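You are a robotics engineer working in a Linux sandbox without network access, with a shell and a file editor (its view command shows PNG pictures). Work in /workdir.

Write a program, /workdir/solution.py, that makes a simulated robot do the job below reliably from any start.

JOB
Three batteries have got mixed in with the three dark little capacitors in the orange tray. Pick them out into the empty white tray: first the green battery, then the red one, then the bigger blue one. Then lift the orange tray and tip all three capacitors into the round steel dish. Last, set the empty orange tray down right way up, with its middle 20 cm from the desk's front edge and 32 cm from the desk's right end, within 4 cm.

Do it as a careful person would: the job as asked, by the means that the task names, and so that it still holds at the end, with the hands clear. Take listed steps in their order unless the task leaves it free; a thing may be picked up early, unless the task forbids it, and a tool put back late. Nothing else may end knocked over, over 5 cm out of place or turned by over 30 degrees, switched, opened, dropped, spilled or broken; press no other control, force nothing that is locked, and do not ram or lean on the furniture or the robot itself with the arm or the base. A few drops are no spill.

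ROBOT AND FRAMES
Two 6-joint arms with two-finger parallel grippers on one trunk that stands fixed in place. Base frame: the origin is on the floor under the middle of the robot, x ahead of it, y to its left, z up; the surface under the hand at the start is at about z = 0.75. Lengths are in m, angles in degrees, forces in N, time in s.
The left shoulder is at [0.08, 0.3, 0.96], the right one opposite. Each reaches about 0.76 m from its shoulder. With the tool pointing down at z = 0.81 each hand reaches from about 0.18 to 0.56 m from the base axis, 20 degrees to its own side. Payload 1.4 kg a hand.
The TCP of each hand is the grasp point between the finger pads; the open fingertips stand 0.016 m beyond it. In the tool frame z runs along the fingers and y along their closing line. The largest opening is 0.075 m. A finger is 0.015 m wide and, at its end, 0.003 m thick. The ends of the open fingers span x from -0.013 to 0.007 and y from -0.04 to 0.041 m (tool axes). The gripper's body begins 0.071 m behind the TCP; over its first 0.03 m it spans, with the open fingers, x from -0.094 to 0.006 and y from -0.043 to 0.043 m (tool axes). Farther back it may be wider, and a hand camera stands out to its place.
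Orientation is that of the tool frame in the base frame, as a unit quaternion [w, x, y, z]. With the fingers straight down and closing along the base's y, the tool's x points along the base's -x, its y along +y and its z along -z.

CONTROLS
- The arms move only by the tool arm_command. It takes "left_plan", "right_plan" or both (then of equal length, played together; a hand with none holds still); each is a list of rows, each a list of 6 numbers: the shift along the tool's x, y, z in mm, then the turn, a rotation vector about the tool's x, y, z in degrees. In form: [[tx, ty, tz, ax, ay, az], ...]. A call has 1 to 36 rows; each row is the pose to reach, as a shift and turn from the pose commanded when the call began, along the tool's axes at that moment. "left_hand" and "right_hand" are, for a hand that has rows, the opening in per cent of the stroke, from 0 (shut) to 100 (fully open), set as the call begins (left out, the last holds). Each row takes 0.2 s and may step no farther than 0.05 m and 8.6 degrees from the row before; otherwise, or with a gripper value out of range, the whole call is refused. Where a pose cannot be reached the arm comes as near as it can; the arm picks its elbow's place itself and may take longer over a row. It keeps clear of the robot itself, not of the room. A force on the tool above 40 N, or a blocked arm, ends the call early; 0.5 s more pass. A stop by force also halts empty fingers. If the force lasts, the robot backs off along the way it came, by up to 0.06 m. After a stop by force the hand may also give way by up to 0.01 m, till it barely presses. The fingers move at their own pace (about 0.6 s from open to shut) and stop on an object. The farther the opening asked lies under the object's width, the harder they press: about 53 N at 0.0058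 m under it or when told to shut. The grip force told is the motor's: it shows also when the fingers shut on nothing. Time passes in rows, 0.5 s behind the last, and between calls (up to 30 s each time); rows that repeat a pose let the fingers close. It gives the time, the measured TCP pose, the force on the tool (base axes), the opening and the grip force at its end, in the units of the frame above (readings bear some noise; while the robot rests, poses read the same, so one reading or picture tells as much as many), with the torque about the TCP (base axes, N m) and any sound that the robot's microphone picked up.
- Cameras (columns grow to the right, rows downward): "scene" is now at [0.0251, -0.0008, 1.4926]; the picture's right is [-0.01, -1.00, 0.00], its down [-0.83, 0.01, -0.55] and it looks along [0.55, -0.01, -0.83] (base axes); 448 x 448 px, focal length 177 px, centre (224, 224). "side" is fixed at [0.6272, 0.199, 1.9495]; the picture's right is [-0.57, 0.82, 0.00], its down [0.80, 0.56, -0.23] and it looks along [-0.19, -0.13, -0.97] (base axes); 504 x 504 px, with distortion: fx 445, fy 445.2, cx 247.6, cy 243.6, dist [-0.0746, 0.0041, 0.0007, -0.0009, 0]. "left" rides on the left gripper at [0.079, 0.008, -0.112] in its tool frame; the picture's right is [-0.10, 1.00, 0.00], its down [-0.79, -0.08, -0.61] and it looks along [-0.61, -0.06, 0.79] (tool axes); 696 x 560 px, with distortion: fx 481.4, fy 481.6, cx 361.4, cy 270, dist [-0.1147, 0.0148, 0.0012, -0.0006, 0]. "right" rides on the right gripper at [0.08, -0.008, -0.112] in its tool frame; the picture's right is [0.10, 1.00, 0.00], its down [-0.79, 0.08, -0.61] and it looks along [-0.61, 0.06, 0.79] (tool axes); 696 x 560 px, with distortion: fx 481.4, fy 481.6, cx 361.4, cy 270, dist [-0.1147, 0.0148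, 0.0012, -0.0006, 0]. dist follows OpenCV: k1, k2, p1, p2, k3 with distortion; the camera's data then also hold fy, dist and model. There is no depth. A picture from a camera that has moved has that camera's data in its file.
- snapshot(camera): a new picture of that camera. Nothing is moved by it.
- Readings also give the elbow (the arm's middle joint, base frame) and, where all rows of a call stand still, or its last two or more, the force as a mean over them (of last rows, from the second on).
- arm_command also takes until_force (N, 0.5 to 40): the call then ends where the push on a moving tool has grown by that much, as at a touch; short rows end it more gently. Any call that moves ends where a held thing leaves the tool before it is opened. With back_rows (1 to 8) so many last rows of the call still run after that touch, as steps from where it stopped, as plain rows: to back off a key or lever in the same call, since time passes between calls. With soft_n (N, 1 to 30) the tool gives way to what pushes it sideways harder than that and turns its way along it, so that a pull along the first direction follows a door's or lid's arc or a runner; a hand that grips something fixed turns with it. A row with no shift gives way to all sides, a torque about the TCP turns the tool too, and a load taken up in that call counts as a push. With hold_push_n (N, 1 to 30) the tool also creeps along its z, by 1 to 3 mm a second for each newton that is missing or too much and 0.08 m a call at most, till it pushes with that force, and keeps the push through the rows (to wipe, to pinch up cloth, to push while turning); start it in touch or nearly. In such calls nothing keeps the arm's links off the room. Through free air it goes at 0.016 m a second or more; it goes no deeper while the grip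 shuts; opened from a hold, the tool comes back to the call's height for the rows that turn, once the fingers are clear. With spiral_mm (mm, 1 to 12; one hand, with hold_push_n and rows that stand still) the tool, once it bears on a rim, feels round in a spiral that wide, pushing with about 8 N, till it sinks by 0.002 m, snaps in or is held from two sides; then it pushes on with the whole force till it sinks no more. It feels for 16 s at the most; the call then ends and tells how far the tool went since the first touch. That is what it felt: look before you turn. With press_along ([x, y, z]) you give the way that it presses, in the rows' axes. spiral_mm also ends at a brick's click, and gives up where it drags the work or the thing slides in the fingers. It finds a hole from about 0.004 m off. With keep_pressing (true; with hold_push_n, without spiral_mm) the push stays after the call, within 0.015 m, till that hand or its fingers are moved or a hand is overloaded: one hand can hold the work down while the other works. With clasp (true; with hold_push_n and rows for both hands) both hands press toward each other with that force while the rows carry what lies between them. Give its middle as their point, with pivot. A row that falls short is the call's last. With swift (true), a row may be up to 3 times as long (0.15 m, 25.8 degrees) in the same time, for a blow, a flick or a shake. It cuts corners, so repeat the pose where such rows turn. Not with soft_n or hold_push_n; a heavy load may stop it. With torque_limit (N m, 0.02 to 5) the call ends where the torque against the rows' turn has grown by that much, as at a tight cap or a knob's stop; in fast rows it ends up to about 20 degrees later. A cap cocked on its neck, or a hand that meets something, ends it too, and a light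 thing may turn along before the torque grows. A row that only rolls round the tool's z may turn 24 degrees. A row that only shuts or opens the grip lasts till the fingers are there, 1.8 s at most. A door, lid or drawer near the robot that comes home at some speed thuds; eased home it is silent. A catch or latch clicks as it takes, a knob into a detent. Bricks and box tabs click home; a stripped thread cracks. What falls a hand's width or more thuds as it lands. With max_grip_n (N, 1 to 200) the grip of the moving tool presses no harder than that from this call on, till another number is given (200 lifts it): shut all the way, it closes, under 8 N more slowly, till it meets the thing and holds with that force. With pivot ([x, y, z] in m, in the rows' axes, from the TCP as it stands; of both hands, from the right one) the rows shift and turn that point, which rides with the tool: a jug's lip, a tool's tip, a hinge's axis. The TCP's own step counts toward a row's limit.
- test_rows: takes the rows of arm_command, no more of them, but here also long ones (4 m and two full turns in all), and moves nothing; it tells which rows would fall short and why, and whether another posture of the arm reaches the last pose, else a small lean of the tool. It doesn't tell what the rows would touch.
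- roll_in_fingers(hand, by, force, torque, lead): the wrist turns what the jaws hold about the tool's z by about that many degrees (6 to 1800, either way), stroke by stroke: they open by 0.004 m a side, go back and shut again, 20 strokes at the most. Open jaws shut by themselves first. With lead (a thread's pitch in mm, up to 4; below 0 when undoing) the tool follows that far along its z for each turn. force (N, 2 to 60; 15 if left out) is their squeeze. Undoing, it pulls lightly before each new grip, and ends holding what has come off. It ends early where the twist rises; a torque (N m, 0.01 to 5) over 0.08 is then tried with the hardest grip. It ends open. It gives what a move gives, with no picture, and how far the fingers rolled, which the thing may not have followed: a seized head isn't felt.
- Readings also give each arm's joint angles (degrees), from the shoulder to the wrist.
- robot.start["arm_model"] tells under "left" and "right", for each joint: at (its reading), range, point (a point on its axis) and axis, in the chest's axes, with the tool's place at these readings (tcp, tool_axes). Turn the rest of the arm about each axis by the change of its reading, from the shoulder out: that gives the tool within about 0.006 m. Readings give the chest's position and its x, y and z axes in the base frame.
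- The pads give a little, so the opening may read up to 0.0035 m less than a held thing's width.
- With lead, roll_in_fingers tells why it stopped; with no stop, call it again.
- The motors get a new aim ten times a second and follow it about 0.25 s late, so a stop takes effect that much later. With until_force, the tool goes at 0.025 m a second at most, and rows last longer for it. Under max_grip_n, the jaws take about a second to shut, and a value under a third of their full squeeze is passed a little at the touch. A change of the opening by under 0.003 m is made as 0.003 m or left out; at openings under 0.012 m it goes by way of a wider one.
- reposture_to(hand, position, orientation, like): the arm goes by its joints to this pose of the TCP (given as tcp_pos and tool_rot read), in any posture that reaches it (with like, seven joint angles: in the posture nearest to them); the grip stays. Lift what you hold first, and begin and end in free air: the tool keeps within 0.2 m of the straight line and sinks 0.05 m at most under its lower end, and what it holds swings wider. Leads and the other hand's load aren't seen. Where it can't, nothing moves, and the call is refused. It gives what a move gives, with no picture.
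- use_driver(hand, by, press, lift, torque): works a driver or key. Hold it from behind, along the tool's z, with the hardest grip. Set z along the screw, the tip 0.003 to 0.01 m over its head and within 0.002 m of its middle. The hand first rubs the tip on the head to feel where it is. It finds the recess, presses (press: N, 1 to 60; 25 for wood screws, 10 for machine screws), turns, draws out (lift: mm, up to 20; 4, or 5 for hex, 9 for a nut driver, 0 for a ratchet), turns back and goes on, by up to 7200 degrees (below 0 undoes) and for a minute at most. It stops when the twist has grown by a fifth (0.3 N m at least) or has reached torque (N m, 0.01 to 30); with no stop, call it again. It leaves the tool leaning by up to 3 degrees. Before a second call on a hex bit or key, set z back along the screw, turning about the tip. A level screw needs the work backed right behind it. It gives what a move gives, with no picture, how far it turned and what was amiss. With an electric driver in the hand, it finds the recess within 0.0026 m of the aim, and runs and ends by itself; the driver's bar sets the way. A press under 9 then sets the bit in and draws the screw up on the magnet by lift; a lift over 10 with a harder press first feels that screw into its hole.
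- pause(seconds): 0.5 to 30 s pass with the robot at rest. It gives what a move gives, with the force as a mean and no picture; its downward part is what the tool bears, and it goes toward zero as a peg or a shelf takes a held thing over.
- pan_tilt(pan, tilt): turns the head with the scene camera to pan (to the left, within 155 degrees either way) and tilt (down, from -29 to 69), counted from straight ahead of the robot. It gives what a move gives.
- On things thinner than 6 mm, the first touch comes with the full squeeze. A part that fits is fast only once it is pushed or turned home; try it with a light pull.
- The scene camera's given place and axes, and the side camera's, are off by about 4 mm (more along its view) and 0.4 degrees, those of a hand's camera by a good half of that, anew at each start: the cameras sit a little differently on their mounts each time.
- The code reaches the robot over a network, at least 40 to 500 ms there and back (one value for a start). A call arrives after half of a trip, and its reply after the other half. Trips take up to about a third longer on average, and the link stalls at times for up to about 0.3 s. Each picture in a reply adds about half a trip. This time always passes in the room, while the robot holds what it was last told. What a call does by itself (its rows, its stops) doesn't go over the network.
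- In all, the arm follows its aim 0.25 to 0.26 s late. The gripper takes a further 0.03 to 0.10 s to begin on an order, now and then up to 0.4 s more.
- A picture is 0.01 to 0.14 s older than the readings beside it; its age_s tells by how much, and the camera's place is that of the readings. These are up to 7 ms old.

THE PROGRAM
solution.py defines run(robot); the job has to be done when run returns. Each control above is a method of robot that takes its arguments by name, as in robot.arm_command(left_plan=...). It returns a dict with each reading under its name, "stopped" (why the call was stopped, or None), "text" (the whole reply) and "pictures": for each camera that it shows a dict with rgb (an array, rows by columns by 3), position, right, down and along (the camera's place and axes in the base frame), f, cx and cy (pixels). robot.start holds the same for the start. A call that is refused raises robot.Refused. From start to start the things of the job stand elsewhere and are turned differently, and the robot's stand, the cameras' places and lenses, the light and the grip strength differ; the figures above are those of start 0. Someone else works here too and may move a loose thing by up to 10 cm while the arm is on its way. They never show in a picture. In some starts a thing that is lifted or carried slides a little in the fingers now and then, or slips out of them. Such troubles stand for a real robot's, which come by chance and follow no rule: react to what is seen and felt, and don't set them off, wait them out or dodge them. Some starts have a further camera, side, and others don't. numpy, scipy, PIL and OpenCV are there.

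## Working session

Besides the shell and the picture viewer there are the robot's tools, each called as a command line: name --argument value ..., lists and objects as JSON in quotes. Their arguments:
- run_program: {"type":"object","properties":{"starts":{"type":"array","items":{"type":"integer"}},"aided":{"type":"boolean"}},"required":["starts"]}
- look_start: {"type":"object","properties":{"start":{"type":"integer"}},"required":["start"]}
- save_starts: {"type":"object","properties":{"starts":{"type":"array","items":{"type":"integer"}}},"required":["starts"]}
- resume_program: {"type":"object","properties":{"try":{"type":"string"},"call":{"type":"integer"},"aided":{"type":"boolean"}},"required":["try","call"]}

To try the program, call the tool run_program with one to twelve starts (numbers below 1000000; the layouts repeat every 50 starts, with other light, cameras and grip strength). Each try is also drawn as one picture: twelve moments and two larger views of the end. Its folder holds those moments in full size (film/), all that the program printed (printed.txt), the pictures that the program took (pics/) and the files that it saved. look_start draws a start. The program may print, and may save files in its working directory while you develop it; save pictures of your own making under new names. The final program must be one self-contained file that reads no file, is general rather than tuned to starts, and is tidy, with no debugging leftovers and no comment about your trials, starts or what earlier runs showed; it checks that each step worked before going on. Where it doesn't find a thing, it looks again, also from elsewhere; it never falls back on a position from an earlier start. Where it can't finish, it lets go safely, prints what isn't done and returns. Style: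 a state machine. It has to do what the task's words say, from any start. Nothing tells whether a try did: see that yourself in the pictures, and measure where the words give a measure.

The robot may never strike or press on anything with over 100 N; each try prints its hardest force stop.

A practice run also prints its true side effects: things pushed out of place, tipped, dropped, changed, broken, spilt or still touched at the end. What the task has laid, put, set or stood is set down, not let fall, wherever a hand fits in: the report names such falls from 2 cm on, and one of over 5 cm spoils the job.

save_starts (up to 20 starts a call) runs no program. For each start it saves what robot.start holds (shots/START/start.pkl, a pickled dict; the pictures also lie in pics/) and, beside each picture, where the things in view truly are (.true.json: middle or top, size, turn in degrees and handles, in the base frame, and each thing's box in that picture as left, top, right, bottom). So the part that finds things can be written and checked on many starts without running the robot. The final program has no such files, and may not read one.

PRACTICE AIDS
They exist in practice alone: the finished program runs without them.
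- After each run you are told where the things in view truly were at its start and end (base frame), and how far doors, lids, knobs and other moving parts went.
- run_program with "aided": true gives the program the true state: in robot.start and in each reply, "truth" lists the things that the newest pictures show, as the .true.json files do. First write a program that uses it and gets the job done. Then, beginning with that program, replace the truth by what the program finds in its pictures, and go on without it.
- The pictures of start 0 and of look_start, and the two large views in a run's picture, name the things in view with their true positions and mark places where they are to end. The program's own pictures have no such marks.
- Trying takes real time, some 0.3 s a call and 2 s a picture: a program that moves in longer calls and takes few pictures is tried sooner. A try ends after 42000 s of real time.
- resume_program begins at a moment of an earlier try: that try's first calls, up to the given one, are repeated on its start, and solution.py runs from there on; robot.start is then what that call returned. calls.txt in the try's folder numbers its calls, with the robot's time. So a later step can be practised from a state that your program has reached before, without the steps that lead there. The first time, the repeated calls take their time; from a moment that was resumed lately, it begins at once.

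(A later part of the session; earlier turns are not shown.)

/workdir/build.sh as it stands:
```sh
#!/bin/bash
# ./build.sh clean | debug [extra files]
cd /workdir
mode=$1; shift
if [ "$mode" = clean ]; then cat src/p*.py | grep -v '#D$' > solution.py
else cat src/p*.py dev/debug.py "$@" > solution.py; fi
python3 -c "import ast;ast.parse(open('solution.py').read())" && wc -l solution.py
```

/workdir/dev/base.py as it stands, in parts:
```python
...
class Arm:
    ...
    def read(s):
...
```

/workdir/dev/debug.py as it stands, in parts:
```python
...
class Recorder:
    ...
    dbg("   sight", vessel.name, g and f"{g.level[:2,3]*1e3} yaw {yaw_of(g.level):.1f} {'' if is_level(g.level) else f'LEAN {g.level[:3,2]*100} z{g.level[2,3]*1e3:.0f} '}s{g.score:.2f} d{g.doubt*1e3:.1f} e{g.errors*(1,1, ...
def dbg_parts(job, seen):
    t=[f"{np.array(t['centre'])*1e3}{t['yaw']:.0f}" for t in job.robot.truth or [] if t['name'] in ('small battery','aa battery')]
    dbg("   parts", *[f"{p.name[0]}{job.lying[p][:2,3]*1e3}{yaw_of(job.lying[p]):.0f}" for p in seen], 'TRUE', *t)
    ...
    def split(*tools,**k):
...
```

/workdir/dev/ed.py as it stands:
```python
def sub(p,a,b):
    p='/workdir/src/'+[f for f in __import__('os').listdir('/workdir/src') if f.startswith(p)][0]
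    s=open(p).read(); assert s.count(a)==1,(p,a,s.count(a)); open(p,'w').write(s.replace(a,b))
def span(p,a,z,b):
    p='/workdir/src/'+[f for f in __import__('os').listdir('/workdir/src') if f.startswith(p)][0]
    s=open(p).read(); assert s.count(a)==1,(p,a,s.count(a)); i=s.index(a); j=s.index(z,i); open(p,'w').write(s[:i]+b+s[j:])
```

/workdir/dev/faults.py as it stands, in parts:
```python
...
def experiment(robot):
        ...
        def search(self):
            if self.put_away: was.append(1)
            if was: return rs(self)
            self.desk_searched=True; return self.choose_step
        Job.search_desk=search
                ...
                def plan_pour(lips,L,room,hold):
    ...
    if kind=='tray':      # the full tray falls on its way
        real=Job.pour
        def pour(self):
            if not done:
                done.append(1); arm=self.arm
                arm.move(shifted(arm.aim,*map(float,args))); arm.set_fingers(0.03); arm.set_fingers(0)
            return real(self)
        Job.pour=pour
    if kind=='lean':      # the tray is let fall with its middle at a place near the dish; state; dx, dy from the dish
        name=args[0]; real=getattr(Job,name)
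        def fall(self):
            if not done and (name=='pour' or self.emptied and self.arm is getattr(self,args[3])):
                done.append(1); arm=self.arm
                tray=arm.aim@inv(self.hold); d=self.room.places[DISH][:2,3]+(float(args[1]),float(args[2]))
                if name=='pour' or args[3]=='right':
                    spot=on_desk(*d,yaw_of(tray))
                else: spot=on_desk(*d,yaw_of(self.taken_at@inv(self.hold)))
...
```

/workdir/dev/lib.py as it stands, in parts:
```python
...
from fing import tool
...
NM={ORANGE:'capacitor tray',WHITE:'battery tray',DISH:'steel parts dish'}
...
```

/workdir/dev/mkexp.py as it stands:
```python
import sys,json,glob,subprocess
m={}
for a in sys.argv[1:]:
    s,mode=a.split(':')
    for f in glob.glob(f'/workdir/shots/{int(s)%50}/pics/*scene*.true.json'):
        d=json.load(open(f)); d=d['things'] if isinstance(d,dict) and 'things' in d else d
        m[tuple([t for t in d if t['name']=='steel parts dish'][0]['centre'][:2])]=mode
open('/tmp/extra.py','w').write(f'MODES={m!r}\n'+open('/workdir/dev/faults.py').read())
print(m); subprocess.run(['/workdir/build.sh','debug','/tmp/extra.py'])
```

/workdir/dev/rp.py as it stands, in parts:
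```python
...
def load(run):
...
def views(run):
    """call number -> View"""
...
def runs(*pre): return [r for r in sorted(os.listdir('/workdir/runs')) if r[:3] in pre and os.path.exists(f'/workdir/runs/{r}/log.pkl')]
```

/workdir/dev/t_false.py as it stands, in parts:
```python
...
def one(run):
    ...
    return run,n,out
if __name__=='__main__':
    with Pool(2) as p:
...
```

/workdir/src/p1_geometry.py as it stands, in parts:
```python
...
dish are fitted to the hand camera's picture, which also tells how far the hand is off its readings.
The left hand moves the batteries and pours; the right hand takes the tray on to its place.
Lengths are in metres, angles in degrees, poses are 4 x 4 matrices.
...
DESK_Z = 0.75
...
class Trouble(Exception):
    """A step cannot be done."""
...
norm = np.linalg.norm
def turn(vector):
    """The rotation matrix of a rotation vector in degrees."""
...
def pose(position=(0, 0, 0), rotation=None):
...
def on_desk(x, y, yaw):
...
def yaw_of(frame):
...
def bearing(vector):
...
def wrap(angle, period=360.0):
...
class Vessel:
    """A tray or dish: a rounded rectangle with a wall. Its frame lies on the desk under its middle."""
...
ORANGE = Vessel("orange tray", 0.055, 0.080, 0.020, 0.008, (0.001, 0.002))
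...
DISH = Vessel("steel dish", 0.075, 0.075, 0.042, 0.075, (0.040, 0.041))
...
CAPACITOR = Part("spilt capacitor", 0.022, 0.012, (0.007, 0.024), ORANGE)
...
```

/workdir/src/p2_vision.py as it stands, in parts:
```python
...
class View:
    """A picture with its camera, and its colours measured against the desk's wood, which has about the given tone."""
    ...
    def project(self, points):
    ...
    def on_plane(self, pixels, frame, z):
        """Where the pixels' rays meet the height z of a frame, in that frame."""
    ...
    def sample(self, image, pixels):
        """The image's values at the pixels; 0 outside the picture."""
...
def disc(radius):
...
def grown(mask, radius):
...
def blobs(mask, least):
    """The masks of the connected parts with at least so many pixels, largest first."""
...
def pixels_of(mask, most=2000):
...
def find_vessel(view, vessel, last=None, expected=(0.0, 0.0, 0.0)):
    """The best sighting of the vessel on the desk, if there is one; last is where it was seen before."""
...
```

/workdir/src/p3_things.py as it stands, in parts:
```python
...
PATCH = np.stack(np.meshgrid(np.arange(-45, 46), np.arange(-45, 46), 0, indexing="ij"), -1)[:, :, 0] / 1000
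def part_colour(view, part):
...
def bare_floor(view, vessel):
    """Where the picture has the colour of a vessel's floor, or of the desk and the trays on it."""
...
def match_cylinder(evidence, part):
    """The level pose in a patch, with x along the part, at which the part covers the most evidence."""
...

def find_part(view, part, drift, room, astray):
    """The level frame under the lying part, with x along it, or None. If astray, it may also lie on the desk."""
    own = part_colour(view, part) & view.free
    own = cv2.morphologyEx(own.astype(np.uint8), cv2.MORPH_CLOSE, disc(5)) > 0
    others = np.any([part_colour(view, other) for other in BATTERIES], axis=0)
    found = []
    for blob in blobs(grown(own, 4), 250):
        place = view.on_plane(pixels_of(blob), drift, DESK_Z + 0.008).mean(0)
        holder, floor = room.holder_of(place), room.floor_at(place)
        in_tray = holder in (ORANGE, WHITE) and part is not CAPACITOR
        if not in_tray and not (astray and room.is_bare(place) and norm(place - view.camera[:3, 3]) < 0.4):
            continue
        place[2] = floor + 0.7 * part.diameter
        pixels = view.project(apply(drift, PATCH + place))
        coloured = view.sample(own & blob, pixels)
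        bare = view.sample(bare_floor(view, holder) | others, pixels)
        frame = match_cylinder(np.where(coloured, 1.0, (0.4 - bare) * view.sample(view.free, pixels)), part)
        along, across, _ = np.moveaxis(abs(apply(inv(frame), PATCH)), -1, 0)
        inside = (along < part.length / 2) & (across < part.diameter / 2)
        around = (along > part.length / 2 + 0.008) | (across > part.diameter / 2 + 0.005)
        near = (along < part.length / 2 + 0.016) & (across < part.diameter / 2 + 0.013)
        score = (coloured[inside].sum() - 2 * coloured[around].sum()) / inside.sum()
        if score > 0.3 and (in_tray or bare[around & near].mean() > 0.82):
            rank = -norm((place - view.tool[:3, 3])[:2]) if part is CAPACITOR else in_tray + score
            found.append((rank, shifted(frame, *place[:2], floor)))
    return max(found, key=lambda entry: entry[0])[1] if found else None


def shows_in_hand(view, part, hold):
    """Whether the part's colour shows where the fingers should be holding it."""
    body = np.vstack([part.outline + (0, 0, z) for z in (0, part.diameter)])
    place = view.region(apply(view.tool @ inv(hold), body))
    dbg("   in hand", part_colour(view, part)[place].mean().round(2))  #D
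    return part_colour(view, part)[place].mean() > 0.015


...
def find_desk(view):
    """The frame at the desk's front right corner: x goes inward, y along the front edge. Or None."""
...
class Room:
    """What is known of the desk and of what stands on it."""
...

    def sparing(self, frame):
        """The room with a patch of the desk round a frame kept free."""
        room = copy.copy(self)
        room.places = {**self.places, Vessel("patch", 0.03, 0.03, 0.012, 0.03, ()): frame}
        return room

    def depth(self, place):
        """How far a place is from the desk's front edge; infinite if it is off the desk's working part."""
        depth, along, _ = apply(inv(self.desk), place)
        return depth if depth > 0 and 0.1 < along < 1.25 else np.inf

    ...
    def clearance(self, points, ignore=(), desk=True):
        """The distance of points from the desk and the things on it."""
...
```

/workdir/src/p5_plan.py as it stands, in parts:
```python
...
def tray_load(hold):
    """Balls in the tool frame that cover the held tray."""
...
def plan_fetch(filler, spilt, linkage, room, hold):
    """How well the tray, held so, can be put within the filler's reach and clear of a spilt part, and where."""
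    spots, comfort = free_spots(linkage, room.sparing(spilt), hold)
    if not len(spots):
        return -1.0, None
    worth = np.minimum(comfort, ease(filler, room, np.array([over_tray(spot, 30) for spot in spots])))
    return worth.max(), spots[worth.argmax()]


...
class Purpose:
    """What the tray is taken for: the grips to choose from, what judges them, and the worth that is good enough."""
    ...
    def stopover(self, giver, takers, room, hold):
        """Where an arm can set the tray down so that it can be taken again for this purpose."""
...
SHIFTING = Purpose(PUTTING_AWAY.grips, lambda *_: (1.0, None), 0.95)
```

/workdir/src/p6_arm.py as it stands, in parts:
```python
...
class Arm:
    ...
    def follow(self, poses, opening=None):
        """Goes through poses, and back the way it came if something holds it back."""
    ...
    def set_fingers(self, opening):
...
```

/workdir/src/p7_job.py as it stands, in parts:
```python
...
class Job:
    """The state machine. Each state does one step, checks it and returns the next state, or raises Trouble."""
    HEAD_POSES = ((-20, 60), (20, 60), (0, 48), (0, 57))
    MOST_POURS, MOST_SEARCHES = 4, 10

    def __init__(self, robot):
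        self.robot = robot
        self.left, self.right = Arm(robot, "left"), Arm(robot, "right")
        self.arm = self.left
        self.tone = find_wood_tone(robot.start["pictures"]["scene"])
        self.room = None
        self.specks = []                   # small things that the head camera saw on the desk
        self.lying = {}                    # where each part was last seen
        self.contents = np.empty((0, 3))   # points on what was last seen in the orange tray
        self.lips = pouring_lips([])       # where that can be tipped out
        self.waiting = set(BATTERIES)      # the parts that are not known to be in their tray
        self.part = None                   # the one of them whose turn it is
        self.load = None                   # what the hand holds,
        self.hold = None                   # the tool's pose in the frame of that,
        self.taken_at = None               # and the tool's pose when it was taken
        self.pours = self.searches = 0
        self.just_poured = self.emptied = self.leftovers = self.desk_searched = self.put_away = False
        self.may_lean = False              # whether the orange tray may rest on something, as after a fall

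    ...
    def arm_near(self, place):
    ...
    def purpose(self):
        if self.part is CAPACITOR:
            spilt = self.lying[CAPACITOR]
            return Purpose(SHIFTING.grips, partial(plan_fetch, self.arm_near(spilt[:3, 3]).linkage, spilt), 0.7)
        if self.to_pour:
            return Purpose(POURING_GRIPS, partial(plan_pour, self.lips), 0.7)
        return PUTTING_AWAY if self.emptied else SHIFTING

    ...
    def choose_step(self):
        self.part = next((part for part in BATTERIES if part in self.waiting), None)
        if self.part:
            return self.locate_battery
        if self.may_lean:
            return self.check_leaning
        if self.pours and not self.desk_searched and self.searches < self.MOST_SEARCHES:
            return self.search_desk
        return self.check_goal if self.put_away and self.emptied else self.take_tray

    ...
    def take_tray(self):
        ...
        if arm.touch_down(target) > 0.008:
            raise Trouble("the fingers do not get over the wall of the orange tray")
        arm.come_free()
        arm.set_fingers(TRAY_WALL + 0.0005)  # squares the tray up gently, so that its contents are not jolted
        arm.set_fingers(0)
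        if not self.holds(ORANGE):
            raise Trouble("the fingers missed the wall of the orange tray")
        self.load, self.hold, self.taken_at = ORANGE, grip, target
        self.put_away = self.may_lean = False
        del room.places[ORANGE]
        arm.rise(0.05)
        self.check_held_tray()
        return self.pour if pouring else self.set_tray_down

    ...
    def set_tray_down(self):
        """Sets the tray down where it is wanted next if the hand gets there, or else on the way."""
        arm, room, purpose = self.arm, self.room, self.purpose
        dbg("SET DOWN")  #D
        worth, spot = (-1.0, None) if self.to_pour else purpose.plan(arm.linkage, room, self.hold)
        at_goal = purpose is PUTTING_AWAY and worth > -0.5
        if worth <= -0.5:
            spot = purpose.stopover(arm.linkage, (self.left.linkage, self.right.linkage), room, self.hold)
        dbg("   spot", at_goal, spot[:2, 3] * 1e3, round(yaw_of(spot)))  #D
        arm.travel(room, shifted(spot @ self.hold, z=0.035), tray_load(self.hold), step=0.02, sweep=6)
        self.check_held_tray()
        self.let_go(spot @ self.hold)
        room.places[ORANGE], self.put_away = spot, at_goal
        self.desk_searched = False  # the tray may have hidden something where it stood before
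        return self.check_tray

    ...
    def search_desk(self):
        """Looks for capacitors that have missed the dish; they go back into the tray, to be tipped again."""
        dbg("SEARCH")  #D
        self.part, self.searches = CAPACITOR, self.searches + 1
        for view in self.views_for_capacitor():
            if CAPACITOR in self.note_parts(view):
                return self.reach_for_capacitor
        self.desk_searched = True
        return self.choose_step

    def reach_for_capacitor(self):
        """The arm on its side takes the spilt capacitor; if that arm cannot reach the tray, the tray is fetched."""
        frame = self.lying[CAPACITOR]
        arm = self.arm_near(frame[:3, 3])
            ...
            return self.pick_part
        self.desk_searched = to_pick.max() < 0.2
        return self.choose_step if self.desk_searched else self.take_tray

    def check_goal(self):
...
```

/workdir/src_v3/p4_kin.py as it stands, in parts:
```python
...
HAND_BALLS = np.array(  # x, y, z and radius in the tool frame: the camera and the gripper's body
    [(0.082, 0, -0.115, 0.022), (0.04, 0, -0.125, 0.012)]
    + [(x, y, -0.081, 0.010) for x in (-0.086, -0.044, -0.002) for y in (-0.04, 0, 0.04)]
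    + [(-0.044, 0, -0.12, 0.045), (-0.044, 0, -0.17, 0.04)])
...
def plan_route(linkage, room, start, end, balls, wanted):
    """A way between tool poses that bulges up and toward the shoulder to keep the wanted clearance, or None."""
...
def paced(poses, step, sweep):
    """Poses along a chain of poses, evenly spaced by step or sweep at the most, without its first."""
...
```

View /workdir/dev/m1.png

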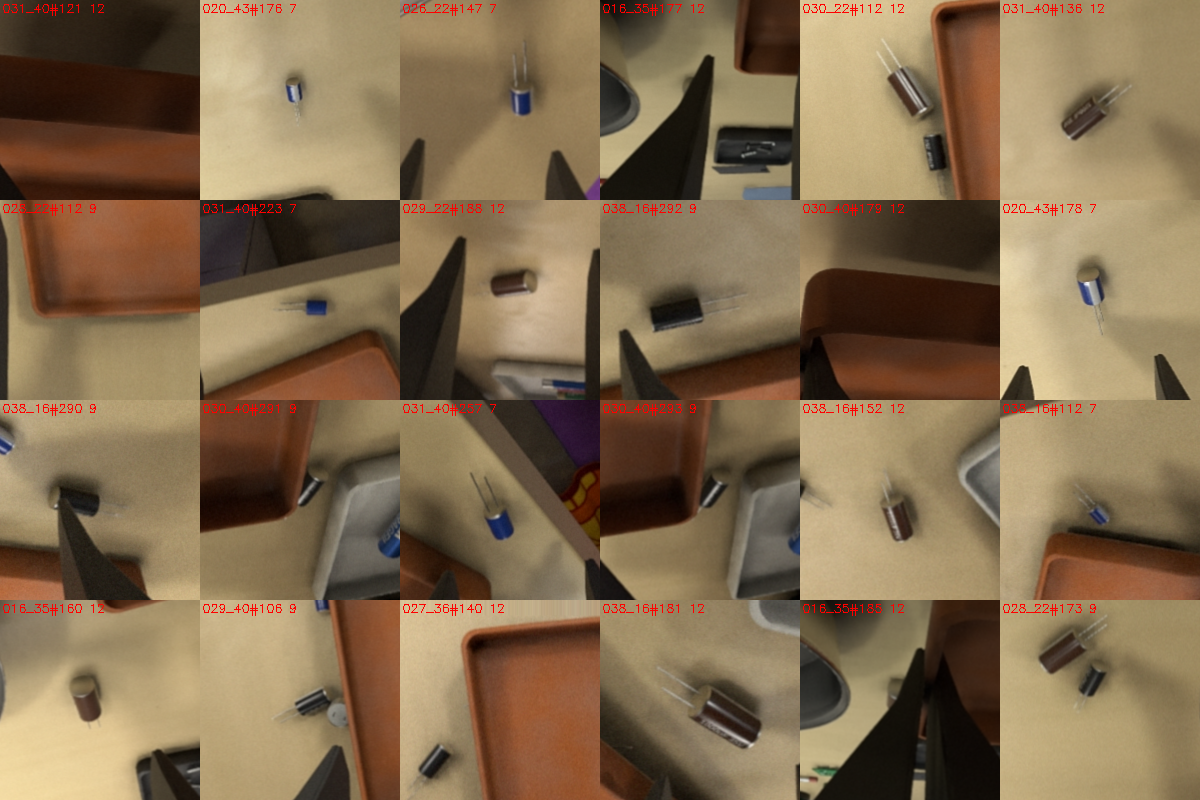

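```bash
cd /workdir/dev; cat > t_yaw.py <<'E'
from rp import *
D=pickle.load(open('/tmp/strayviews.pkl','rb'))
def long_axis(view,mask):
    rays=view.rays(pixels_of(mask)); m=rays.mean(0); l=np.linalg.svd(rays-m,full_matrices=False)[2][0]
    return bearing(l-m*l[2]/m[2])
res={}
for run,k,d,T in D:
    v=View.__new__(View); v.__dict__=d
    own=part_colour(v,CAPACITOR)&v.free
    own=cv2.morphologyEx(own.astype(np.uint8),cv2.MORPH_CLOSE,disc(5))>0
    for blob in blobs(grown(own,4),150):
        if blob.sum()>9000: continue
        place=v.on_plane(pixels_of(blob),np.eye(4),DESK_Z+.005).mean(0)
        t=min(T,key=lambda t:norm(place[:2]-t['centre'][:2]))
        if norm(place[:2]-t['centre'][:2])>.022: continue
        px=v.project(PATCH+place); col=v.sample(own&blob,px)
        cut=(grown(own&blob,3)&~v.free).any()
        bare=v.sample(bare_floor(v,None),px)
        f=match_cylinder(np.where(col,1.,(.4-bare)*v.sample(v.free,px)),CAPACITOR)
        res.setdefault(t['size'][1],[]).append((wrap(yaw_of(f)-t['yaw'],180),wrap(long_axis(v,own&blob)-t['yaw'],180),col.sum(),cut,blob.sum()))
for s,r in sorted(res.items()):
    r=np.array(r,float)
    for cut in (0,1):
        q=r[r[:,3]==cut]
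        print(s,'cut',cut,len(q),'old',np.percentile(abs(q[:,0]),(50,80,95)),'new',np.percentile(abs(q[:,1]),(50,80,95)),'area',np.percentile(q[:,2],(0,5,50,95,100)),'px',q[:,4].min())
E
./py t_yaw.py
```

```text
0.007 cut 0 60 old [39.5 71.6 84. ] new [ 9.7 27.9 35.6] area [ 17.   94.8 121.5 158.1 161. ] px 271.0
0.007 cut 1 2 old [25.  36.4 42.1] new [21.5 30.6 35.2] area [ 54.   56.4  77.5  98.6 101. ] px 645.0
0.009 cut 0 45 old [17.  33.4 54. ] new [ 6.  17.3 39.3] area [  2.  127.2 211.  436.8 510. ] px 168.0
0.009 cut 1 8 old [44.  63.  80.8] new [28.  60.8 68.7] area [ 49.   66.8 185.  245.9 247. ] px 339.0
0.012 cut 0 27 old [ 4.   8.6 68.8] new [ 6.9 19.6 27.2] area [161.  205.5 270.  480.1 576. ] px 762.0
0.012 cut 1 2 old [23.5 37.  43.8] new [20.6 28.9 33. ] area [106.  116.7 212.5 308.3 319. ] px 676.0
```

```bash
cd /workdir/dev; cat >> t_yaw.py <<'E'
tiles=[]
for run,k,d,T in D:
    v=View.__new__(View); v.__dict__=d
    own=part_colour(v,CAPACITOR)&v.free
    own=cv2.morphologyEx(own.astype(np.uint8),cv2.MORPH_CLOSE,disc(5))>0
    for blob in blobs(grown(own,4),250):
        if blob.sum()>9000 or (grown(own&blob,3)&~v.free).any(): continue
        place=v.on_plane(pixels_of(blob),np.eye(4),DESK_Z+.005).mean(0)
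        t=min(T,key=lambda t:norm(place[:2]-t['centre'][:2]))
        e=wrap(long_axis(v,own&blob)-t['yaw'],180)
        if norm(place[:2]-t['centre'][:2])>.022 or abs(e)<17: continue
        c=pixels_of(blob).mean(0); im=v.rgb[...,::-1].copy()
        cv2.drawContours(im,cv2.findContours((own&blob).astype(np.uint8),0,1)[0],-1,(0,255,0),1)
        im=cv2.resize(cv2.getRectSubPix(im,(90,90),tuple(map(float,c))),None,fx=2,fy=2)
        cv2.putText(im,f"{run[:3]}_{run[9:]}#{k} {e:.0f}",(2,12),0,.4,(0,0,255),1); tiles.append(im)
print(len(tiles)); tiles=(tiles+[tiles[0]*0]*28)[:28]
cv2.imwrite('m1.png',np.vstack([np.hstack(tiles[i:i+7]) for i in range(0,28,7)]))
E
./py t_yaw.py | tail -1
```

```text
35
```

View /workdir/dev/m1.png

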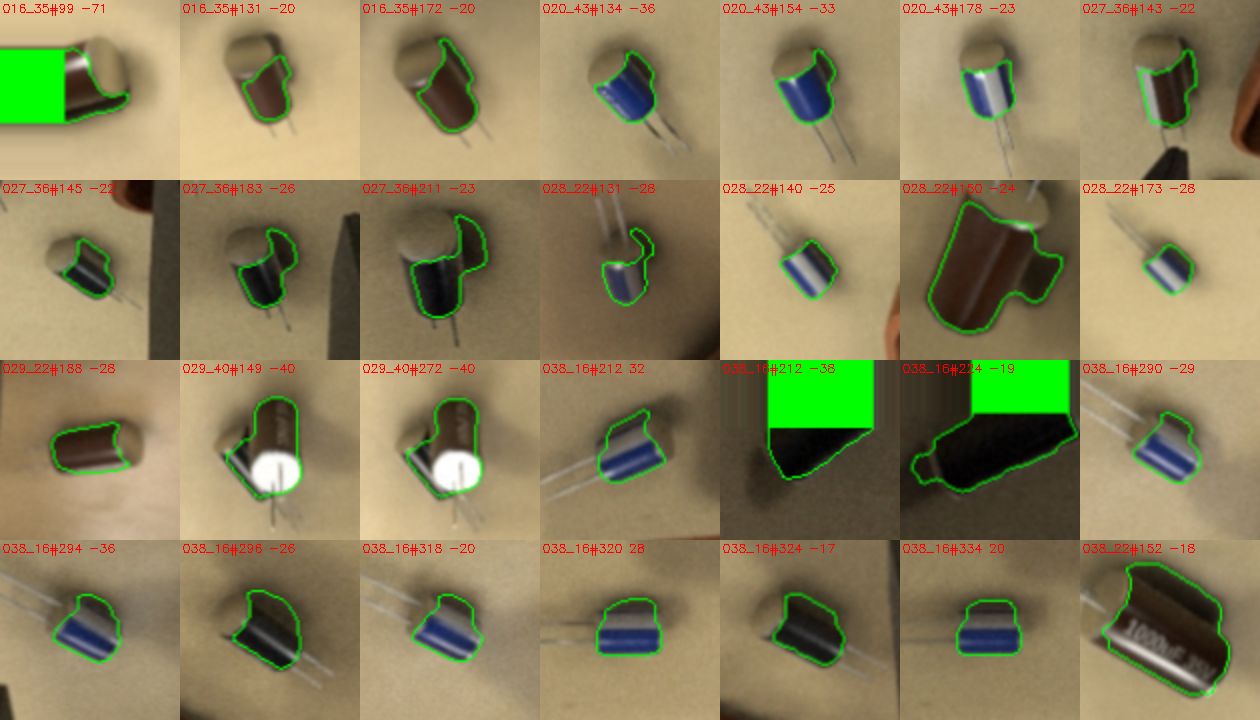

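```bash
cd /workdir/dev; cat > t_yaw2.py <<'E'
from rp import *
D=pickle.load(open('/tmp/strayviews.pkl','rb'))
def grain(view,mask,img,p):
    down,right=(s[mask] for s in np.gradient(img))
    z=right+1j*down; z=z[abs(z)>0]
    a=np.angle((z**2*abs(z)**(p-2)).sum())/2
    m=pixels_of(mask).mean(0)
    s,e=view.on_plane([m,m+(-np.sin(a),np.cos(a))],np.eye(4),DESK_Z)
    return bearing(e-s)
res={}
for run,k,d,T in D:
    v=View.__new__(View); v.__dict__=d
    own=part_colour(v,CAPACITOR)&v.free
    own=cv2.morphologyEx(own.astype(np.uint8),cv2.MORPH_CLOSE,disc(5))>0
    for blob in blobs(grown(own,4),250):
        if blob.sum()>9000: continue
        place=v.on_plane(pixels_of(blob),np.eye(4),DESK_Z+.005).mean(0)
        t=min(T,key=lambda t:norm(place[:2]-t['centre'][:2]))
        if norm(place[:2]-t['centre'][:2])>.022: continue
        e=[wrap(grain(v,m&v.free,img,p)-t['yaw'],180) for m in (blob,grown(blob,12)) for img in (v.light,np.log(v.light+.05)) for p in (2,1)]
        res.setdefault(t['size'][1],[]).append(e)
for s,r in sorted(res.items()):
    print(s,len(r)); print(np.percentile(abs(np.array(r)),(50,80,95),axis=0))
E
./py t_yaw2.py
```

```text
0.007 62
[[ 2.6  2.1  2.9  2.3  2.4  3.2  2.   2.8]
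 [ 6.8  5.2  7.   4.8  5.6  5.1  6.   4.7]
 [12.7  8.3 10.2  7.8  9.3  8.8 13.1  7.3]]
0.009 52
[[ 2.8  2.9  4.2  3.7  3.   3.1  4.2  3. ]
 [14.6  5.8  9.1  5.7 13.3  8.8  8.5  6.7]
 [45.1 14.5 27.1 14.6 35.1 13.  15.2 12. ]]
0.012 29
[[ 2.4  2.2  3.4  3.   2.2  1.8  3.3  2. ]
 [ 5.4  4.4  6.3  4.5  5.5  6.   5.5  4.8]
 [14.5  7.6 13.   5.9 13.3  6.8 12.4  6.4]]
```

```bash
cd /workdir/dev; cat > z4.py <<'E'
from ed import *
sub('p3','''def find_part(view''','''def edge_direction(view, mask):
    """The level bearing that most edges in a mask run along; on a lying cylinder, that of its axis."""
    down, right = (slope[mask] for slope in np.gradient(np.log(view.light + 0.05)))
    across = np.angle((np.hypot(down, right) * np.exp(2j * np.arctan2(down, right))).sum()) / 2
    middle = pixels_of(mask).mean(0)
    start, end = view.on_plane([middle, middle + (-np.sin(across), np.cos(across))], np.eye(4), DESK_Z)
    return bearing(end - start)


def find_part(view''')
sub('p3','floor + 0.7 * part.diameter','floor + 0.7 * part.widths[0]')
sub('p3','''        frame = match_cylinder(np.where(coloured, 1.0, (0.4 - bare) * view.sample(view.free, pixels)), part)
''','''        if part is CAPACITOR and coloured.any():  # these differ in size, so that no one shape fits them
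            frame = pose(PATCH[coloured].mean(0), turn((0, 0, edge_direction(view, blob & view.free))))
        else:
            frame = match_cylinder(np.where(coloured, 1.0, (0.4 - bare) * view.sample(view.free, pixels)), part)
''')
span('p3','    def sparing(self','    def depth(','''    def sparing(self, places):
        """The room with a patch of the desk kept free round each of the places."""
        room = copy.copy(self)
        room.places = {**self.places, **{Vessel(f"patch {count}", 0.03, 0.03, 0.012, 0.03, ()): on_desk(*place[:2], 0)
                                         for count, place in enumerate(places)}}
        return room

''')
sub('p5','reach and clear of a spilt part, and where','reach and clear of spilt parts, and where')
sub('p7','''            spilt = self.lying[CAPACITOR]
            return Purpose(SHIFTING.grips, partial(plan_fetch, self.arm_near(spilt[:3, 3]).linkage, spilt), 0.7)
''','''            spilt = [self.lying[CAPACITOR][:3, 3], *self.specks]
            return Purpose(SHIFTING.grips, partial(plan_fetch, self.arm_near(spilt[0]).linkage, spilt), 0.7)
''')
sub('p7','''            spot = purpose.stopover(arm.linkage, (self.left.linkage, self.right.linkage), room, self.hold)
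''','''            takers = (self.left.linkage, self.right.linkage)
            spot = purpose.stopover(arm.linkage, takers, room.sparing(self.specks), self.hold)
''')
sub('p7','''        self.desk_searched = False  # the tray may have hidden something where it stood before
''','')
sub('p7','''        self.put_away = self.may_lean = False
''','''        self.put_away = self.may_lean = False
        self.to_search = True
''')
sub('p7','''self.just_poured = self.emptied = self.leftovers = self.desk_searched = self.put_away = False
''','''self.just_poured = self.emptied = self.leftovers = self.put_away = False
        self.to_search = False             # whether the tray may have spilt or uncovered something on the desk
''')
sub('p7','if self.pours and not self.desk_searched and self.searches','if self.to_search and self.searches')
sub('p7','''        self.desk_searched = True
''','''        self.to_search = False
''')
sub('p7','''        self.desk_searched = to_pick.max() < 0.2
        return self.choose_step if self.desk_searched else self.take_tray
''','''        self.to_search = to_pick.max() > 0.2
        return self.take_tray if self.to_search else self.choose_step
''')
sub('p7','MOST_POURS, MOST_SEARCHES = 4, 10','MOST_POURS, MOST_SEARCHES = 4, 14')
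sub('p1','The left hand moves the batteries and pours; the right hand takes the tray on to its place.','The left hand moves the batteries. The tray goes to whichever hand can tip it, or put it away, more easily.\nCapacitors that miss the dish are put back into the tray and tipped again.')
E
./py z4.py; sed -i 's/self.desk_searched=True/self.to_search=False/' faults.py; grep -n desk_searched ../src/*; cat > t_false2.py <<'E'
from rp import *
D=pickle.load(open('/tmp/strayviews.pkl','rb'))
E
./py t_false.py 026 027 028 029 030 031 037 2>&1 | tr ';' '\n' | sed 's/^ //' | awk '{print $1}' | grep -v "^0\|^[0-9]" | sort | uniq -c
```

```text
     14 FALSE
     81 TRUE
    541 miss
```

```bash
cd /workdir/dev; cat > t_false3.py <<'E'
from t_false import *
def pics(run):
    r=one(run); vs=views(run); out=[]
    for o in r[2]:
        if o.startswith('FALSE'):
            k=int(re.search(r'#(\d+)',o).group(1)); xy=np.array(re.search(r'\[(.*)\]',o).group(1).split(),float)/1e3
            v=vs[k](); c=v.project(np.array((*xy,.755))); im=cv2.getRectSubPix(v.rgb[...,::-1].copy(),(170,170),tuple(map(float,np.clip(c,0,(695,559)))))
            cv2.putText(im,f"{run[:3]}_{run[9:]}#{k}",(2,12),0,.4,(0,0,255),1); out.append(im)
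    return out
if __name__=='__main__':
    with Pool(2) as p: tiles=sum(p.map(pics,runs(*sys.argv[1:])),[])
    print(len(tiles)); tiles=(tiles+[tiles[0]*0]*21)[:21]
    cv2.imwrite('m1.png',np.vstack([np.hstack(tiles[i:i+7]) for i in range(0,21,7)]))
E
./py t_false3.py 020 021 026 027 028 029 030 031 037 038
```

```text
27
```

View /workdir/dev/m1.png

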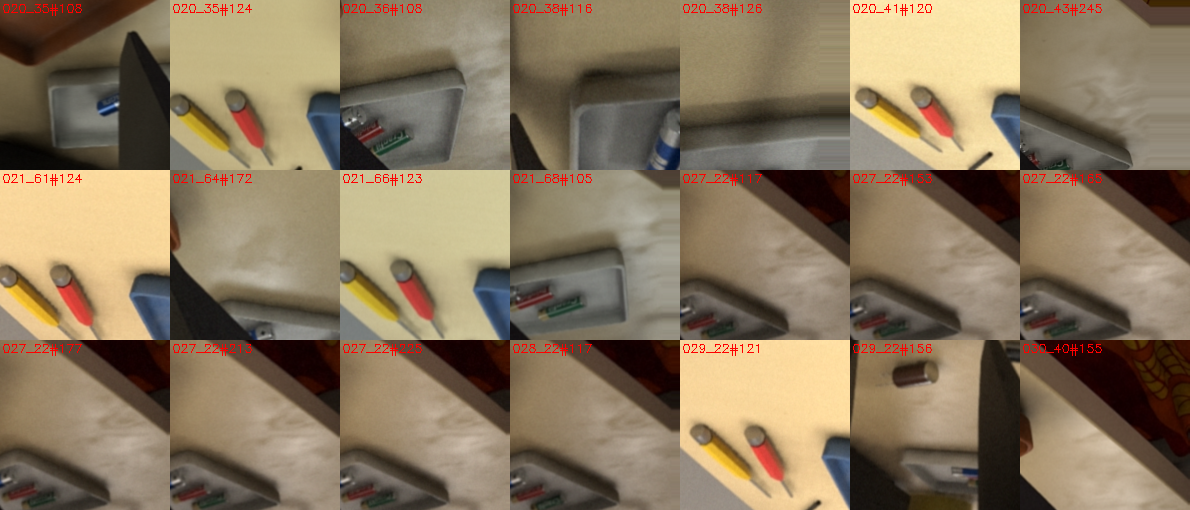

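```bash
cd /workdir/dev; cat > t_false4.py <<'E'
from rp import *
import inspect
src=open('../src/p3_things.py').read()
fp=src[src.index('def find_part('):src.index('def shows_in_hand')]
old=fp.replace('def find_part','def old_part').replace('if part is CAPACITOR and coloured.any()','if False').replace('part.widths[0]','part.diameter')
dbgv=fp.replace('def find_part','def dbg_part').replace("            rank =","            print('   ',place[:2]*1e3,'score',round(score,2),'blob',blob.sum(),'col',coloured.sum(),'bare',bare[around&near].mean().round(2),'clear',room.clearance(np.array([(*place[:2],.75)]),desk=False)*1e3,'dist',norm(place-view.camera[:3,3]).round(2))\n            rank =")
import lib
exec(old,lib.__dict__); exec(dbgv,lib.__dict__)
for run,ks in (('020_start35',(108,124)),('020_start36',(108,)),('020_start38',(116,126)),('020_start41',(120,)),('020_start43',(245,)),('021_start64',(172,)),('027_start22',(117,)),('029_start22',(121,156)),('030_start40',(155,))):
    st,calls=load(run);vs=views(run);v=vs[min(vs)]();room=Room(v,find_desk(v))
    for k in ks:
        for n,kw,r in calls[:k]:
            for t in r.get('truth') or []:
                for ves in NM:
                    if t['name']==NM[ves] and 'centre' in t: room.places[ves]=on_desk(*t['centre'][:2],t['yaw']+90*(ves is ORANGE))
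        v=vs[k]()
        s=[s for s in (find_vessel(v,ves,room.places[ves]) for ves in (DISH,ORANGE)) if s and s.score>.85]
        d=s[0].drift if s else np.eye(4)
        print(run,k,'drift',bool(s),'old',lib.old_part(v,CAPACITOR,d,room,True) is not None); lib.dbg_part(v,CAPACITOR,d,room,True)
E
./py t_false4.py
```

```text
020_start35 108 drift True old True
    [540.3 254.5] score 0.37 blob 431 col 116 bare 0.86 clear [4.8] dist 0.37
    [460.4 322.4] score 0.38 blob 389 col 104 bare 1.0 clear [9.6] dist 0.39
020_start35 124 drift True old True
    [ 677.4 -486.3] score 0.36 blob 1484 col 586 bare 0.98 clear [22.7] dist 0.29
    [ 699.5 -202.2] score 0.97 blob 851 col 372 bare 0.99 clear [45.9] dist 0.34
020_start36 108 drift True old True
    [422.9 297.7] score 0.32 blob 350 col 83 bare 1.0 clear [11.5] dist 0.35
020_start38 116 drift True old True
    [522.7 337.5] score 0.42 blob 981 col 112 bare 1.0 clear [4.3] dist 0.19
020_start38 126 drift True old True
    [498.5 413.9] score 0.38 blob 1839 col 235 bare 0.88 clear [20.4] dist 0.23
020_start41 120 drift True old True
    [ 564.6 -384.5] score 0.36 blob 1339 col 615 bare 0.95 clear [38.7] dist 0.28
020_start43 245 drift True old True
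    [348.7 341.7] score 0.59 blob 617 col 224 bare 0.99 clear [50.8] dist 0.37
021_start64 172 drift True old True
    [447.7 316.9] score 0.61 blob 573 col 199 bare 0.99 clear [30.4] dist 0.37
027_start22 117 drift True old False
    [380.9 396.3] score 0.33 blob 279 col 86 bare 1.0 clear [73.7] dist 0.4
029_start22 121 drift True old True
    [ 599.  -380.8] score 0.76 blob 1397 col 492 bare 0.93 clear [47.1] dist 0.27
029_start22 156 drift False old True
    [520.2 296.9] score 0.49 blob 386 col 247 bare 0.92 clear [109.4] dist 0.34
030_start40 155 drift True old True
    [414.1 366.4] score 0.73 blob 530 col 197 bare 1.0 clear [85.7] dist 0.33
```

```bash
cd /workdir/dev; python3 - <<'E'
s=open('faults.py').read()
s=s.replace("    if kind=='lean':","""    if kind=='mid':       # the full tray falls part way to the dish
        real=Job.pour
        def pour(self):
            if not done:
                done.append(1); arm=self.arm
                tools=plan_pour(self.lips,arm.linkage,self.room,self.hold)[1]
                route=plan_route(arm.linkage,self.room,arm.aim,tools[0],np.vstack([HAND_BALLS,tray_load(self.hold)]),0.045)
                rows=paced([arm.aim,*route],.015,4); arm.follow(rows[:int(len(rows)*float(args[0]))]); arm.set_fingers(0.03); arm.set_fingers(0)
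                raise Trouble('injected fall')
            return real(self)
        Job.pour=pour
    if kind=='lean':""")
open('faults.py','w').write(s)
E
python3 mkexp.py 16:spill,0.03,0.17 22:skew,0.04,0.16 40:mid,0.4 9:mid,0.5 11:mid,0.35 27:mid,0.6
```

```text
1899 solution.py
{(0.466, -0.028): 'spill,0.03,0.17', (0.496, 0.019): 'skew,0.04,0.16', (0.557, 0.018): 'mid,0.4', (0.512, -0.041): 'mid,0.5', (0.444, -0.041): 'mid,0.35', (0.445, -0.039): 'mid,0.6'}
```

run_program --starts '[16,22,40,9,11,27]' --aided true

```text
start 16: the program ran to its end; ended at 478 s after 259 calls; force stops 0; side effects: none; picture: runs/039_start16/film.png
truly, at the start (base frame, m): small battery middle [0.505, 0.19, 0.759], turned 0.0 degrees; battery tray middle [0.503, 0.348, 0.758], turned 121.0 degrees; small battery middle [0.505, 0.15, 0.759], turned 0.0 degrees; aa battery middle [0.505, 0.11, 0.761], turned 0.0 degrees; capacitor tray middle [0.52, 0.15, 0.76], turned -90.0 degrees; steel parts dish middle [0.466, -0.028, 0.771], turned -83.0 degrees; capacitor middle [0.555, 0.199, 0.759], turned -90.0 degrees; capacitor middle [0.555, 0.114, 0.76], turned -90.0 degrees; bare desk strip top [0.48, 0.02, 0.75], turned -90.0 degrees; power resistor middle [0.686, -0.358, 0.758], turned -84.0 degrees; glass fuse middle [0.692, -0.252, 0.757], turned -98.0 degrees; power resistor middle [0.73, -0.36, 0.758], turned -89.0 degrees; blown fuse middle [0.732, -0.254, 0.757], turned -88.0 degrees; parts tray middle [0.735, -0.32, 0.758], turned -92.0 degrees; precision screwdriver middle [0.723, -0.471, 0.756], turned -6.0 degrees; case screw middle [0.702, 0.108, 0.756], turned 50.0 degrees
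truly, at the end (base frame, m): small battery middle [0.506, 0.382, 0.759], turned 1.0 degrees; battery tray middle [0.503, 0.348, 0.758], turned 121.0 degrees; small battery middle [0.497, 0.348, 0.759], turned 1.0 degrees; aa battery middle [0.496, 0.314, 0.761], turned 1.0 degrees; capacitor tray middle [0.543, -0.222, 0.76], turned -87.0 degrees; steel parts dish middle [0.466, -0.028, 0.771], turned -83.0 degrees; capacitor middle [0.464, 0.02, 0.769], turned -162.0 degrees; capacitor middle [0.419, -0.003, 0.768], turned -126.0 degrees; capacitor middle [0.48, -0.038, 0.77], turned 163.0 degrees; bare desk strip top [0.48, 0.02, 0.75], turned -90.0 degrees
FAULT spill,0.03,0.17
off goal [-8.   8.4]
The job is done.

start 22: the program ran to its end; ended at 776 s after 372 calls; force stops 0; side effects: none; picture: runs/039_start22/film.png
truly, at the start (base frame, m): small battery middle [0.505, 0.24, 0.759], turned 0.0 degrees; battery tray middle [0.512, 0.494, 0.758], turned -178.0 degrees; small battery middle [0.505, 0.2, 0.759], turned 0.0 degrees; aa battery middle [0.505, 0.16, 0.761], turned 0.0 degrees; capacitor tray middle [0.52, 0.2, 0.76], turned -90.0 degrees; steel parts dish middle [0.496, 0.019, 0.771], turned -177.0 degrees; capacitor middle [0.555, 0.249, 0.759], turned -90.0 degrees; capacitor middle [0.555, 0.164, 0.76], turned -90.0 degrees; bare desk strip top [0.48, 0.07, 0.75], turned -90.0 degrees; power resistor middle [0.686, -0.308, 0.758], turned -84.0 degrees; glass fuse middle [0.692, -0.202, 0.757], turned -98.0 degrees; precision screwdriver middle [0.723, -0.421, 0.756], turned -6.0 degrees; power resistor middle [0.73, -0.31, 0.758], turned -89.0 degrees; parts tray middle [0.735, -0.27, 0.758], turned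 -92.0 degrees; precision screwdriver middle [0.733, -0.454, 0.756], turned 3.0 degrees; blown fuse middle [0.732, -0.204, 0.757], turned -88.0 degrees
truly, at the end (base frame, m): small battery middle [0.514, 0.528, 0.759], turned 2.0 degrees; battery tray middle [0.512, 0.494, 0.758], turned -178.0 degrees; small battery middle [0.51, 0.491, 0.759], turned 2.0 degrees; aa battery middle [0.504, 0.46, 0.761], turned 3.0 degrees; capacitor tray middle [0.552, -0.182, 0.76], turned -118.0 degrees; steel parts dish middle [0.458, -0.07, 0.771], turned 179.0 degrees; capacitor middle [0.472, -0.122, 0.783], turned -155.0 degrees; capacitor middle [0.578, 0.113, 0.754], turned -160.0 degrees; capacitor middle [0.427, -0.055, 0.77], turned -26.0 degrees; bare desk strip top [0.48, 0.07, 0.75], turned -90.0 degrees
truly, parts that move: computer power button slides from 0 (shut) to 2 (open) mm: -0 at the start, -0 to -0 on the way, -0 at the end
FAULT skew,0.04,0.16
Trouble: the fingers missed the spilt capacitor
Trouble: the fingers missed the spilt capacitor
Trouble: the fingers missed the spilt capacitor
Trouble: the fingers missed the spilt capacitor
Trouble: the spilt capacitor is no longer there
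Trouble: the spilt capacitor is no longer there
Trouble: the spilt capacitor is no longer there
Trouble: the spilt capacitor is no longer there
Trouble: the spilt capacitor is no longer there
Trouble: the spilt capacitor is no longer there
off goal [-1.5 -2.1]
Not done: putting the spilt capacitor in the orange tray

start 40: the program ran to its end; ended at 220 s after 144 calls; force stops 0; side effects: none; picture: runs/039_start40/film.png
truly, at the start (base frame, m): small battery middle [0.555, 0.24, 0.759], turned 0.0 degrees; battery tray middle [0.578, 0.4, 0.758], turned -171.0 degrees; small battery middle [0.555, 0.2, 0.759], turned 0.0 degrees; aa battery middle [0.555, 0.16, 0.761], turned 0.0 degrees; capacitor tray middle [0.57, 0.2, 0.76], turned -90.0 degrees; steel parts dish middle [0.557, 0.018, 0.771], turned 0.0 degrees; capacitor middle [0.605, 0.249, 0.759], turned -90.0 degrees; capacitor middle [0.608, 0.209, 0.758], turned -90.0 degrees; capacitor middle [0.605, 0.164, 0.76], turned -90.0 degrees; bare desk strip top [0.53, 0.07, 0.75], turned -90.0 degrees; power resistor middle [0.736, -0.308, 0.758], turned -84.0 degrees; precision screwdriver middle [0.773, -0.421, 0.756], turned -6.0 degrees; power resistor middle [0.78, -0.31, 0.758], turned -89.0 degrees; case screw middle [0.752, 0.158, 0.756], turned 50.0 degrees; parts tray middle [0.785, -0.27, 0.758], turned -92.0 degrees; precision screwdriver middle [0.783, -0.454, 0.756], turned 3.0 degrees
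truly, at the end (base frame, m): small battery middle [0.578, 0.435, 0.759], turned -3.0 degrees; battery tray middle [0.579, 0.4, 0.758], turned -170.0 degrees; small battery middle [0.573, 0.4, 0.759], turned -3.0 degrees; aa battery middle [0.568, 0.366, 0.761], turned -3.0 degrees; capacitor tray middle [0.603, -0.2, 0.76], turned -164.0 degrees; steel parts dish middle [0.589, -0.063, 0.771], turned -1.0 degrees; capacitor middle [0.623, -0.08, 0.769], turned 51.0 degrees; capacitor middle [0.618, -0.075, 0.768], turned -128.0 degrees; capacitor middle [0.59, -0.108, 0.77], turned -167.0 degrees; bare desk strip top [0.53, 0.07, 0.75], turned -90.0 degrees
FAULT mid,0.4
Trouble: list index out of range
off goal [  2.9 -15.5]
The job is done.

start 9: the program ran to its end; ended at 260 s after 158 calls; force stops 0; side effects: capacitor on the floor; capacitor on the floor; picture: runs/039_start9/film.png
truly, at the start (base frame, m): small battery middle [0.455, 0.19, 0.759], turned 0.0 degrees; battery tray middle [0.476, 0.402, 0.758], turned 164.0 degrees; small battery middle [0.455, 0.15, 0.759], turned 0.0 degrees; aa battery middle [0.455, 0.11, 0.761], turned 0.0 degrees; capacitor tray middle [0.47, 0.15, 0.76], turned -90.0 degrees; steel parts dish middle [0.512, -0.041, 0.771], turned 94.0 degrees; capacitor middle [0.505, 0.199, 0.759], turned -90.0 degrees; capacitor middle [0.508, 0.159, 0.758], turned -90.0 degrees; capacitor middle [0.505, 0.114, 0.76], turned -90.0 degrees; bare desk strip top [0.43, 0.02, 0.75], turned -90.0 degrees; power resistor middle [0.636, -0.358, 0.758], turned -84.0 degrees; glass fuse middle [0.642, -0.252, 0.757], turned -98.0 degrees; power resistor middle [0.68, -0.36, 0.758], turned -89.0 degrees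; blown fuse middle [0.682, -0.254, 0.757], turned -88.0 degrees; parts tray middle [0.685, -0.32, 0.758], turned -92.0 degrees; precision screwdriver middle [0.673, -0.471, 0.756], turned -6.0 degrees
truly, at the end (base frame, m): small battery middle [0.471, 0.441, 0.759], turned 5.0 degrees; battery tray middle [0.477, 0.402, 0.758], turned 164.0 degrees; small battery middle [0.47, 0.405, 0.759], turned 2.0 degrees; aa battery middle [0.468, 0.366, 0.761], turned 2.0 degrees; capacitor tray middle [0.502, -0.219, 0.76], turned -163.0 degrees; steel parts dish middle [0.512, -0.042, 0.771], turned 93.0 degrees; capacitor middle [0.191, 0.047, 0.009], turned 49.0 degrees; capacitor middle [0.484, -0.049, 0.768], turned -37.0 degrees; capacitor middle [0.158, 0.269, 0.01], turned 154.0 degrees; bare desk strip top [0.43, 0.02, 0.75], turned -90.0 degrees; plastic jug middle [0.534, 0.687, 0.818], turned -10.0 degrees
FAULT mid,0.5
Trouble: injected fall
off goal [ 1.  15.3]
The job is done.

start 11: the program ran to its end; ended at 334 s after 221 calls; force stops 0; side effects: none; picture: runs/039_start11/film.png
truly, at the start (base frame, m): small battery middle [0.505, 0.19, 0.759], turned 0.0 degrees; battery tray middle [0.503, 0.352, 0.758], turned 112.0 degrees; small battery middle [0.505, 0.15, 0.759], turned 0.0 degrees; aa battery middle [0.505, 0.11, 0.761], turned 0.0 degrees; capacitor tray middle [0.52, 0.15, 0.76], turned -90.0 degrees; steel parts dish middle [0.444, -0.041, 0.771], turned -87.0 degrees; capacitor middle [0.555, 0.199, 0.759], turned -90.0 degrees; capacitor middle [0.555, 0.114, 0.76], turned -90.0 degrees; bare desk strip top [0.48, 0.02, 0.75], turned -90.0 degrees; power resistor middle [0.686, -0.358, 0.758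], turned -84.0 degrees; glass fuse middle [0.692, -0.252, 0.757], turned -98.0 degrees; power resistor middle [0.73, -0.36, 0.758], turned -89.0 degrees; blown fuse middle [0.732, -0.254, 0.757], turned -88.0 degrees; parts tray middle [0.735, -0.32, 0.758], turned -92.0 degrees; precision screwdriver middle [0.723, -0.471, 0.756], turned -6.0 degrees; case screw middle [0.702, 0.108, 0.756], turned 50.0 degrees
truly, at the end (base frame, m): small battery middle [0.507, 0.385, 0.759], turned 4.0 degrees; battery tray middle [0.503, 0.352, 0.758], turned 112.0 degrees; small battery middle [0.499, 0.355, 0.759], turned 4.0 degrees; aa battery middle [0.495, 0.318, 0.761], turned 3.0 degrees; capacitor tray middle [0.561, -0.233, 0.76], turned -94.0 degrees; steel parts dish middle [0.443, -0.041, 0.771], turned -85.0 degrees; capacitor middle [0.476, -0.012, 0.769], turned 177.0 degrees; capacitor middle [0.426, -0.013, 0.768], turned 153.0 degrees; capacitor middle [0.413, -0.023, 0.77], turned 167.0 degrees; bare desk strip top [0.48, 0.02, 0.75], turned -90.0 degrees
truly, parts that move: computer power button slides from 0 (shut) to 2 (open) mm: -0 at the start, -0 to -0 on the way, -0 at the end
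FAULT mid,0.35
Trouble: injected fall
Trouble: the left arm was stopped in row 5 (left hand): the held thing left the tool; the commanded pose is now the measured one
off goal [10.3  1.1]
The job is done.

start 27: the program ran to its end; ended at 334 s after 202 calls; force stops 0; side effects: none; picture: runs/039_start27/film.png
truly, at the start (base frame, m): small battery middle [0.455, 0.19, 0.759], turned 0.0 degrees; battery tray middle [0.455, 0.345, 0.758], turned -43.0 degrees; small battery middle [0.455, 0.15, 0.759], turned 0.0 degrees; aa battery middle [0.455, 0.11, 0.761], turned 0.0 degrees; capacitor tray middle [0.47, 0.15, 0.76], turned -90.0 degrees; steel parts dish middle [0.445, -0.039, 0.771], turned -96.0 degrees; capacitor middle [0.505, 0.199, 0.759], turned -90.0 degrees; capacitor middle [0.508, 0.159, 0.758], turned -90.0 degrees; capacitor middle [0.505, 0.114, 0.76], turned -90.0 degrees; bare desk strip top [0.43, 0.02, 0.75], turned -90.0 degrees; power resistor middle [0.636, -0.358, 0.758], turned -84.0 degrees; glass fuse middle [0.642, -0.252, 0.757], turned -98.0 degrees; power resistor middle [0.68, -0.36, 0.758], turned -89.0 degrees; blown fuse middle [0.682, -0.254, 0.757], turned -88.0 degrees; parts tray middle [0.685, -0.32, 0.758], turned -92.0 degrees; precision screwdriver middle [0.673, -0.471, 0.756], turned -6.0 degrees
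truly, at the end (base frame, m): small battery middle [0.461, 0.379, 0.759], turned -1.0 degrees; battery tray middle [0.455, 0.345, 0.758], turned -43.0 degrees; small battery middle [0.451, 0.346, 0.759], turned -1.0 degrees; aa battery middle [0.448, 0.32, 0.761], turned 0.0 degrees; capacitor tray middle [0.506, -0.249, 0.76], turned -91.0 degrees; steel parts dish middle [0.446, -0.04, 0.771], turned -97.0 degrees; capacitor middle [0.489, -0.027, 0.769], turned 74.0 degrees; capacitor middle [0.444, -0.003, 0.768], turned 143.0 degrees; capacitor middle [0.427, -0.009, 0.77], turned -53.0 degrees; bare desk strip top [0.43, 0.02, 0.75], turned -90.0 degrees; plastic jug middle [0.534, 0.687, 0.818], turned -10.0 degrees
FAULT mid,0.6
Trouble: injected fall
Trouble: the right arm was stopped in row 5 (right hand): the held thing left the tool; the commanded pose is now the measured one
off goal [  6.6 -12. ]
The job is done.
```

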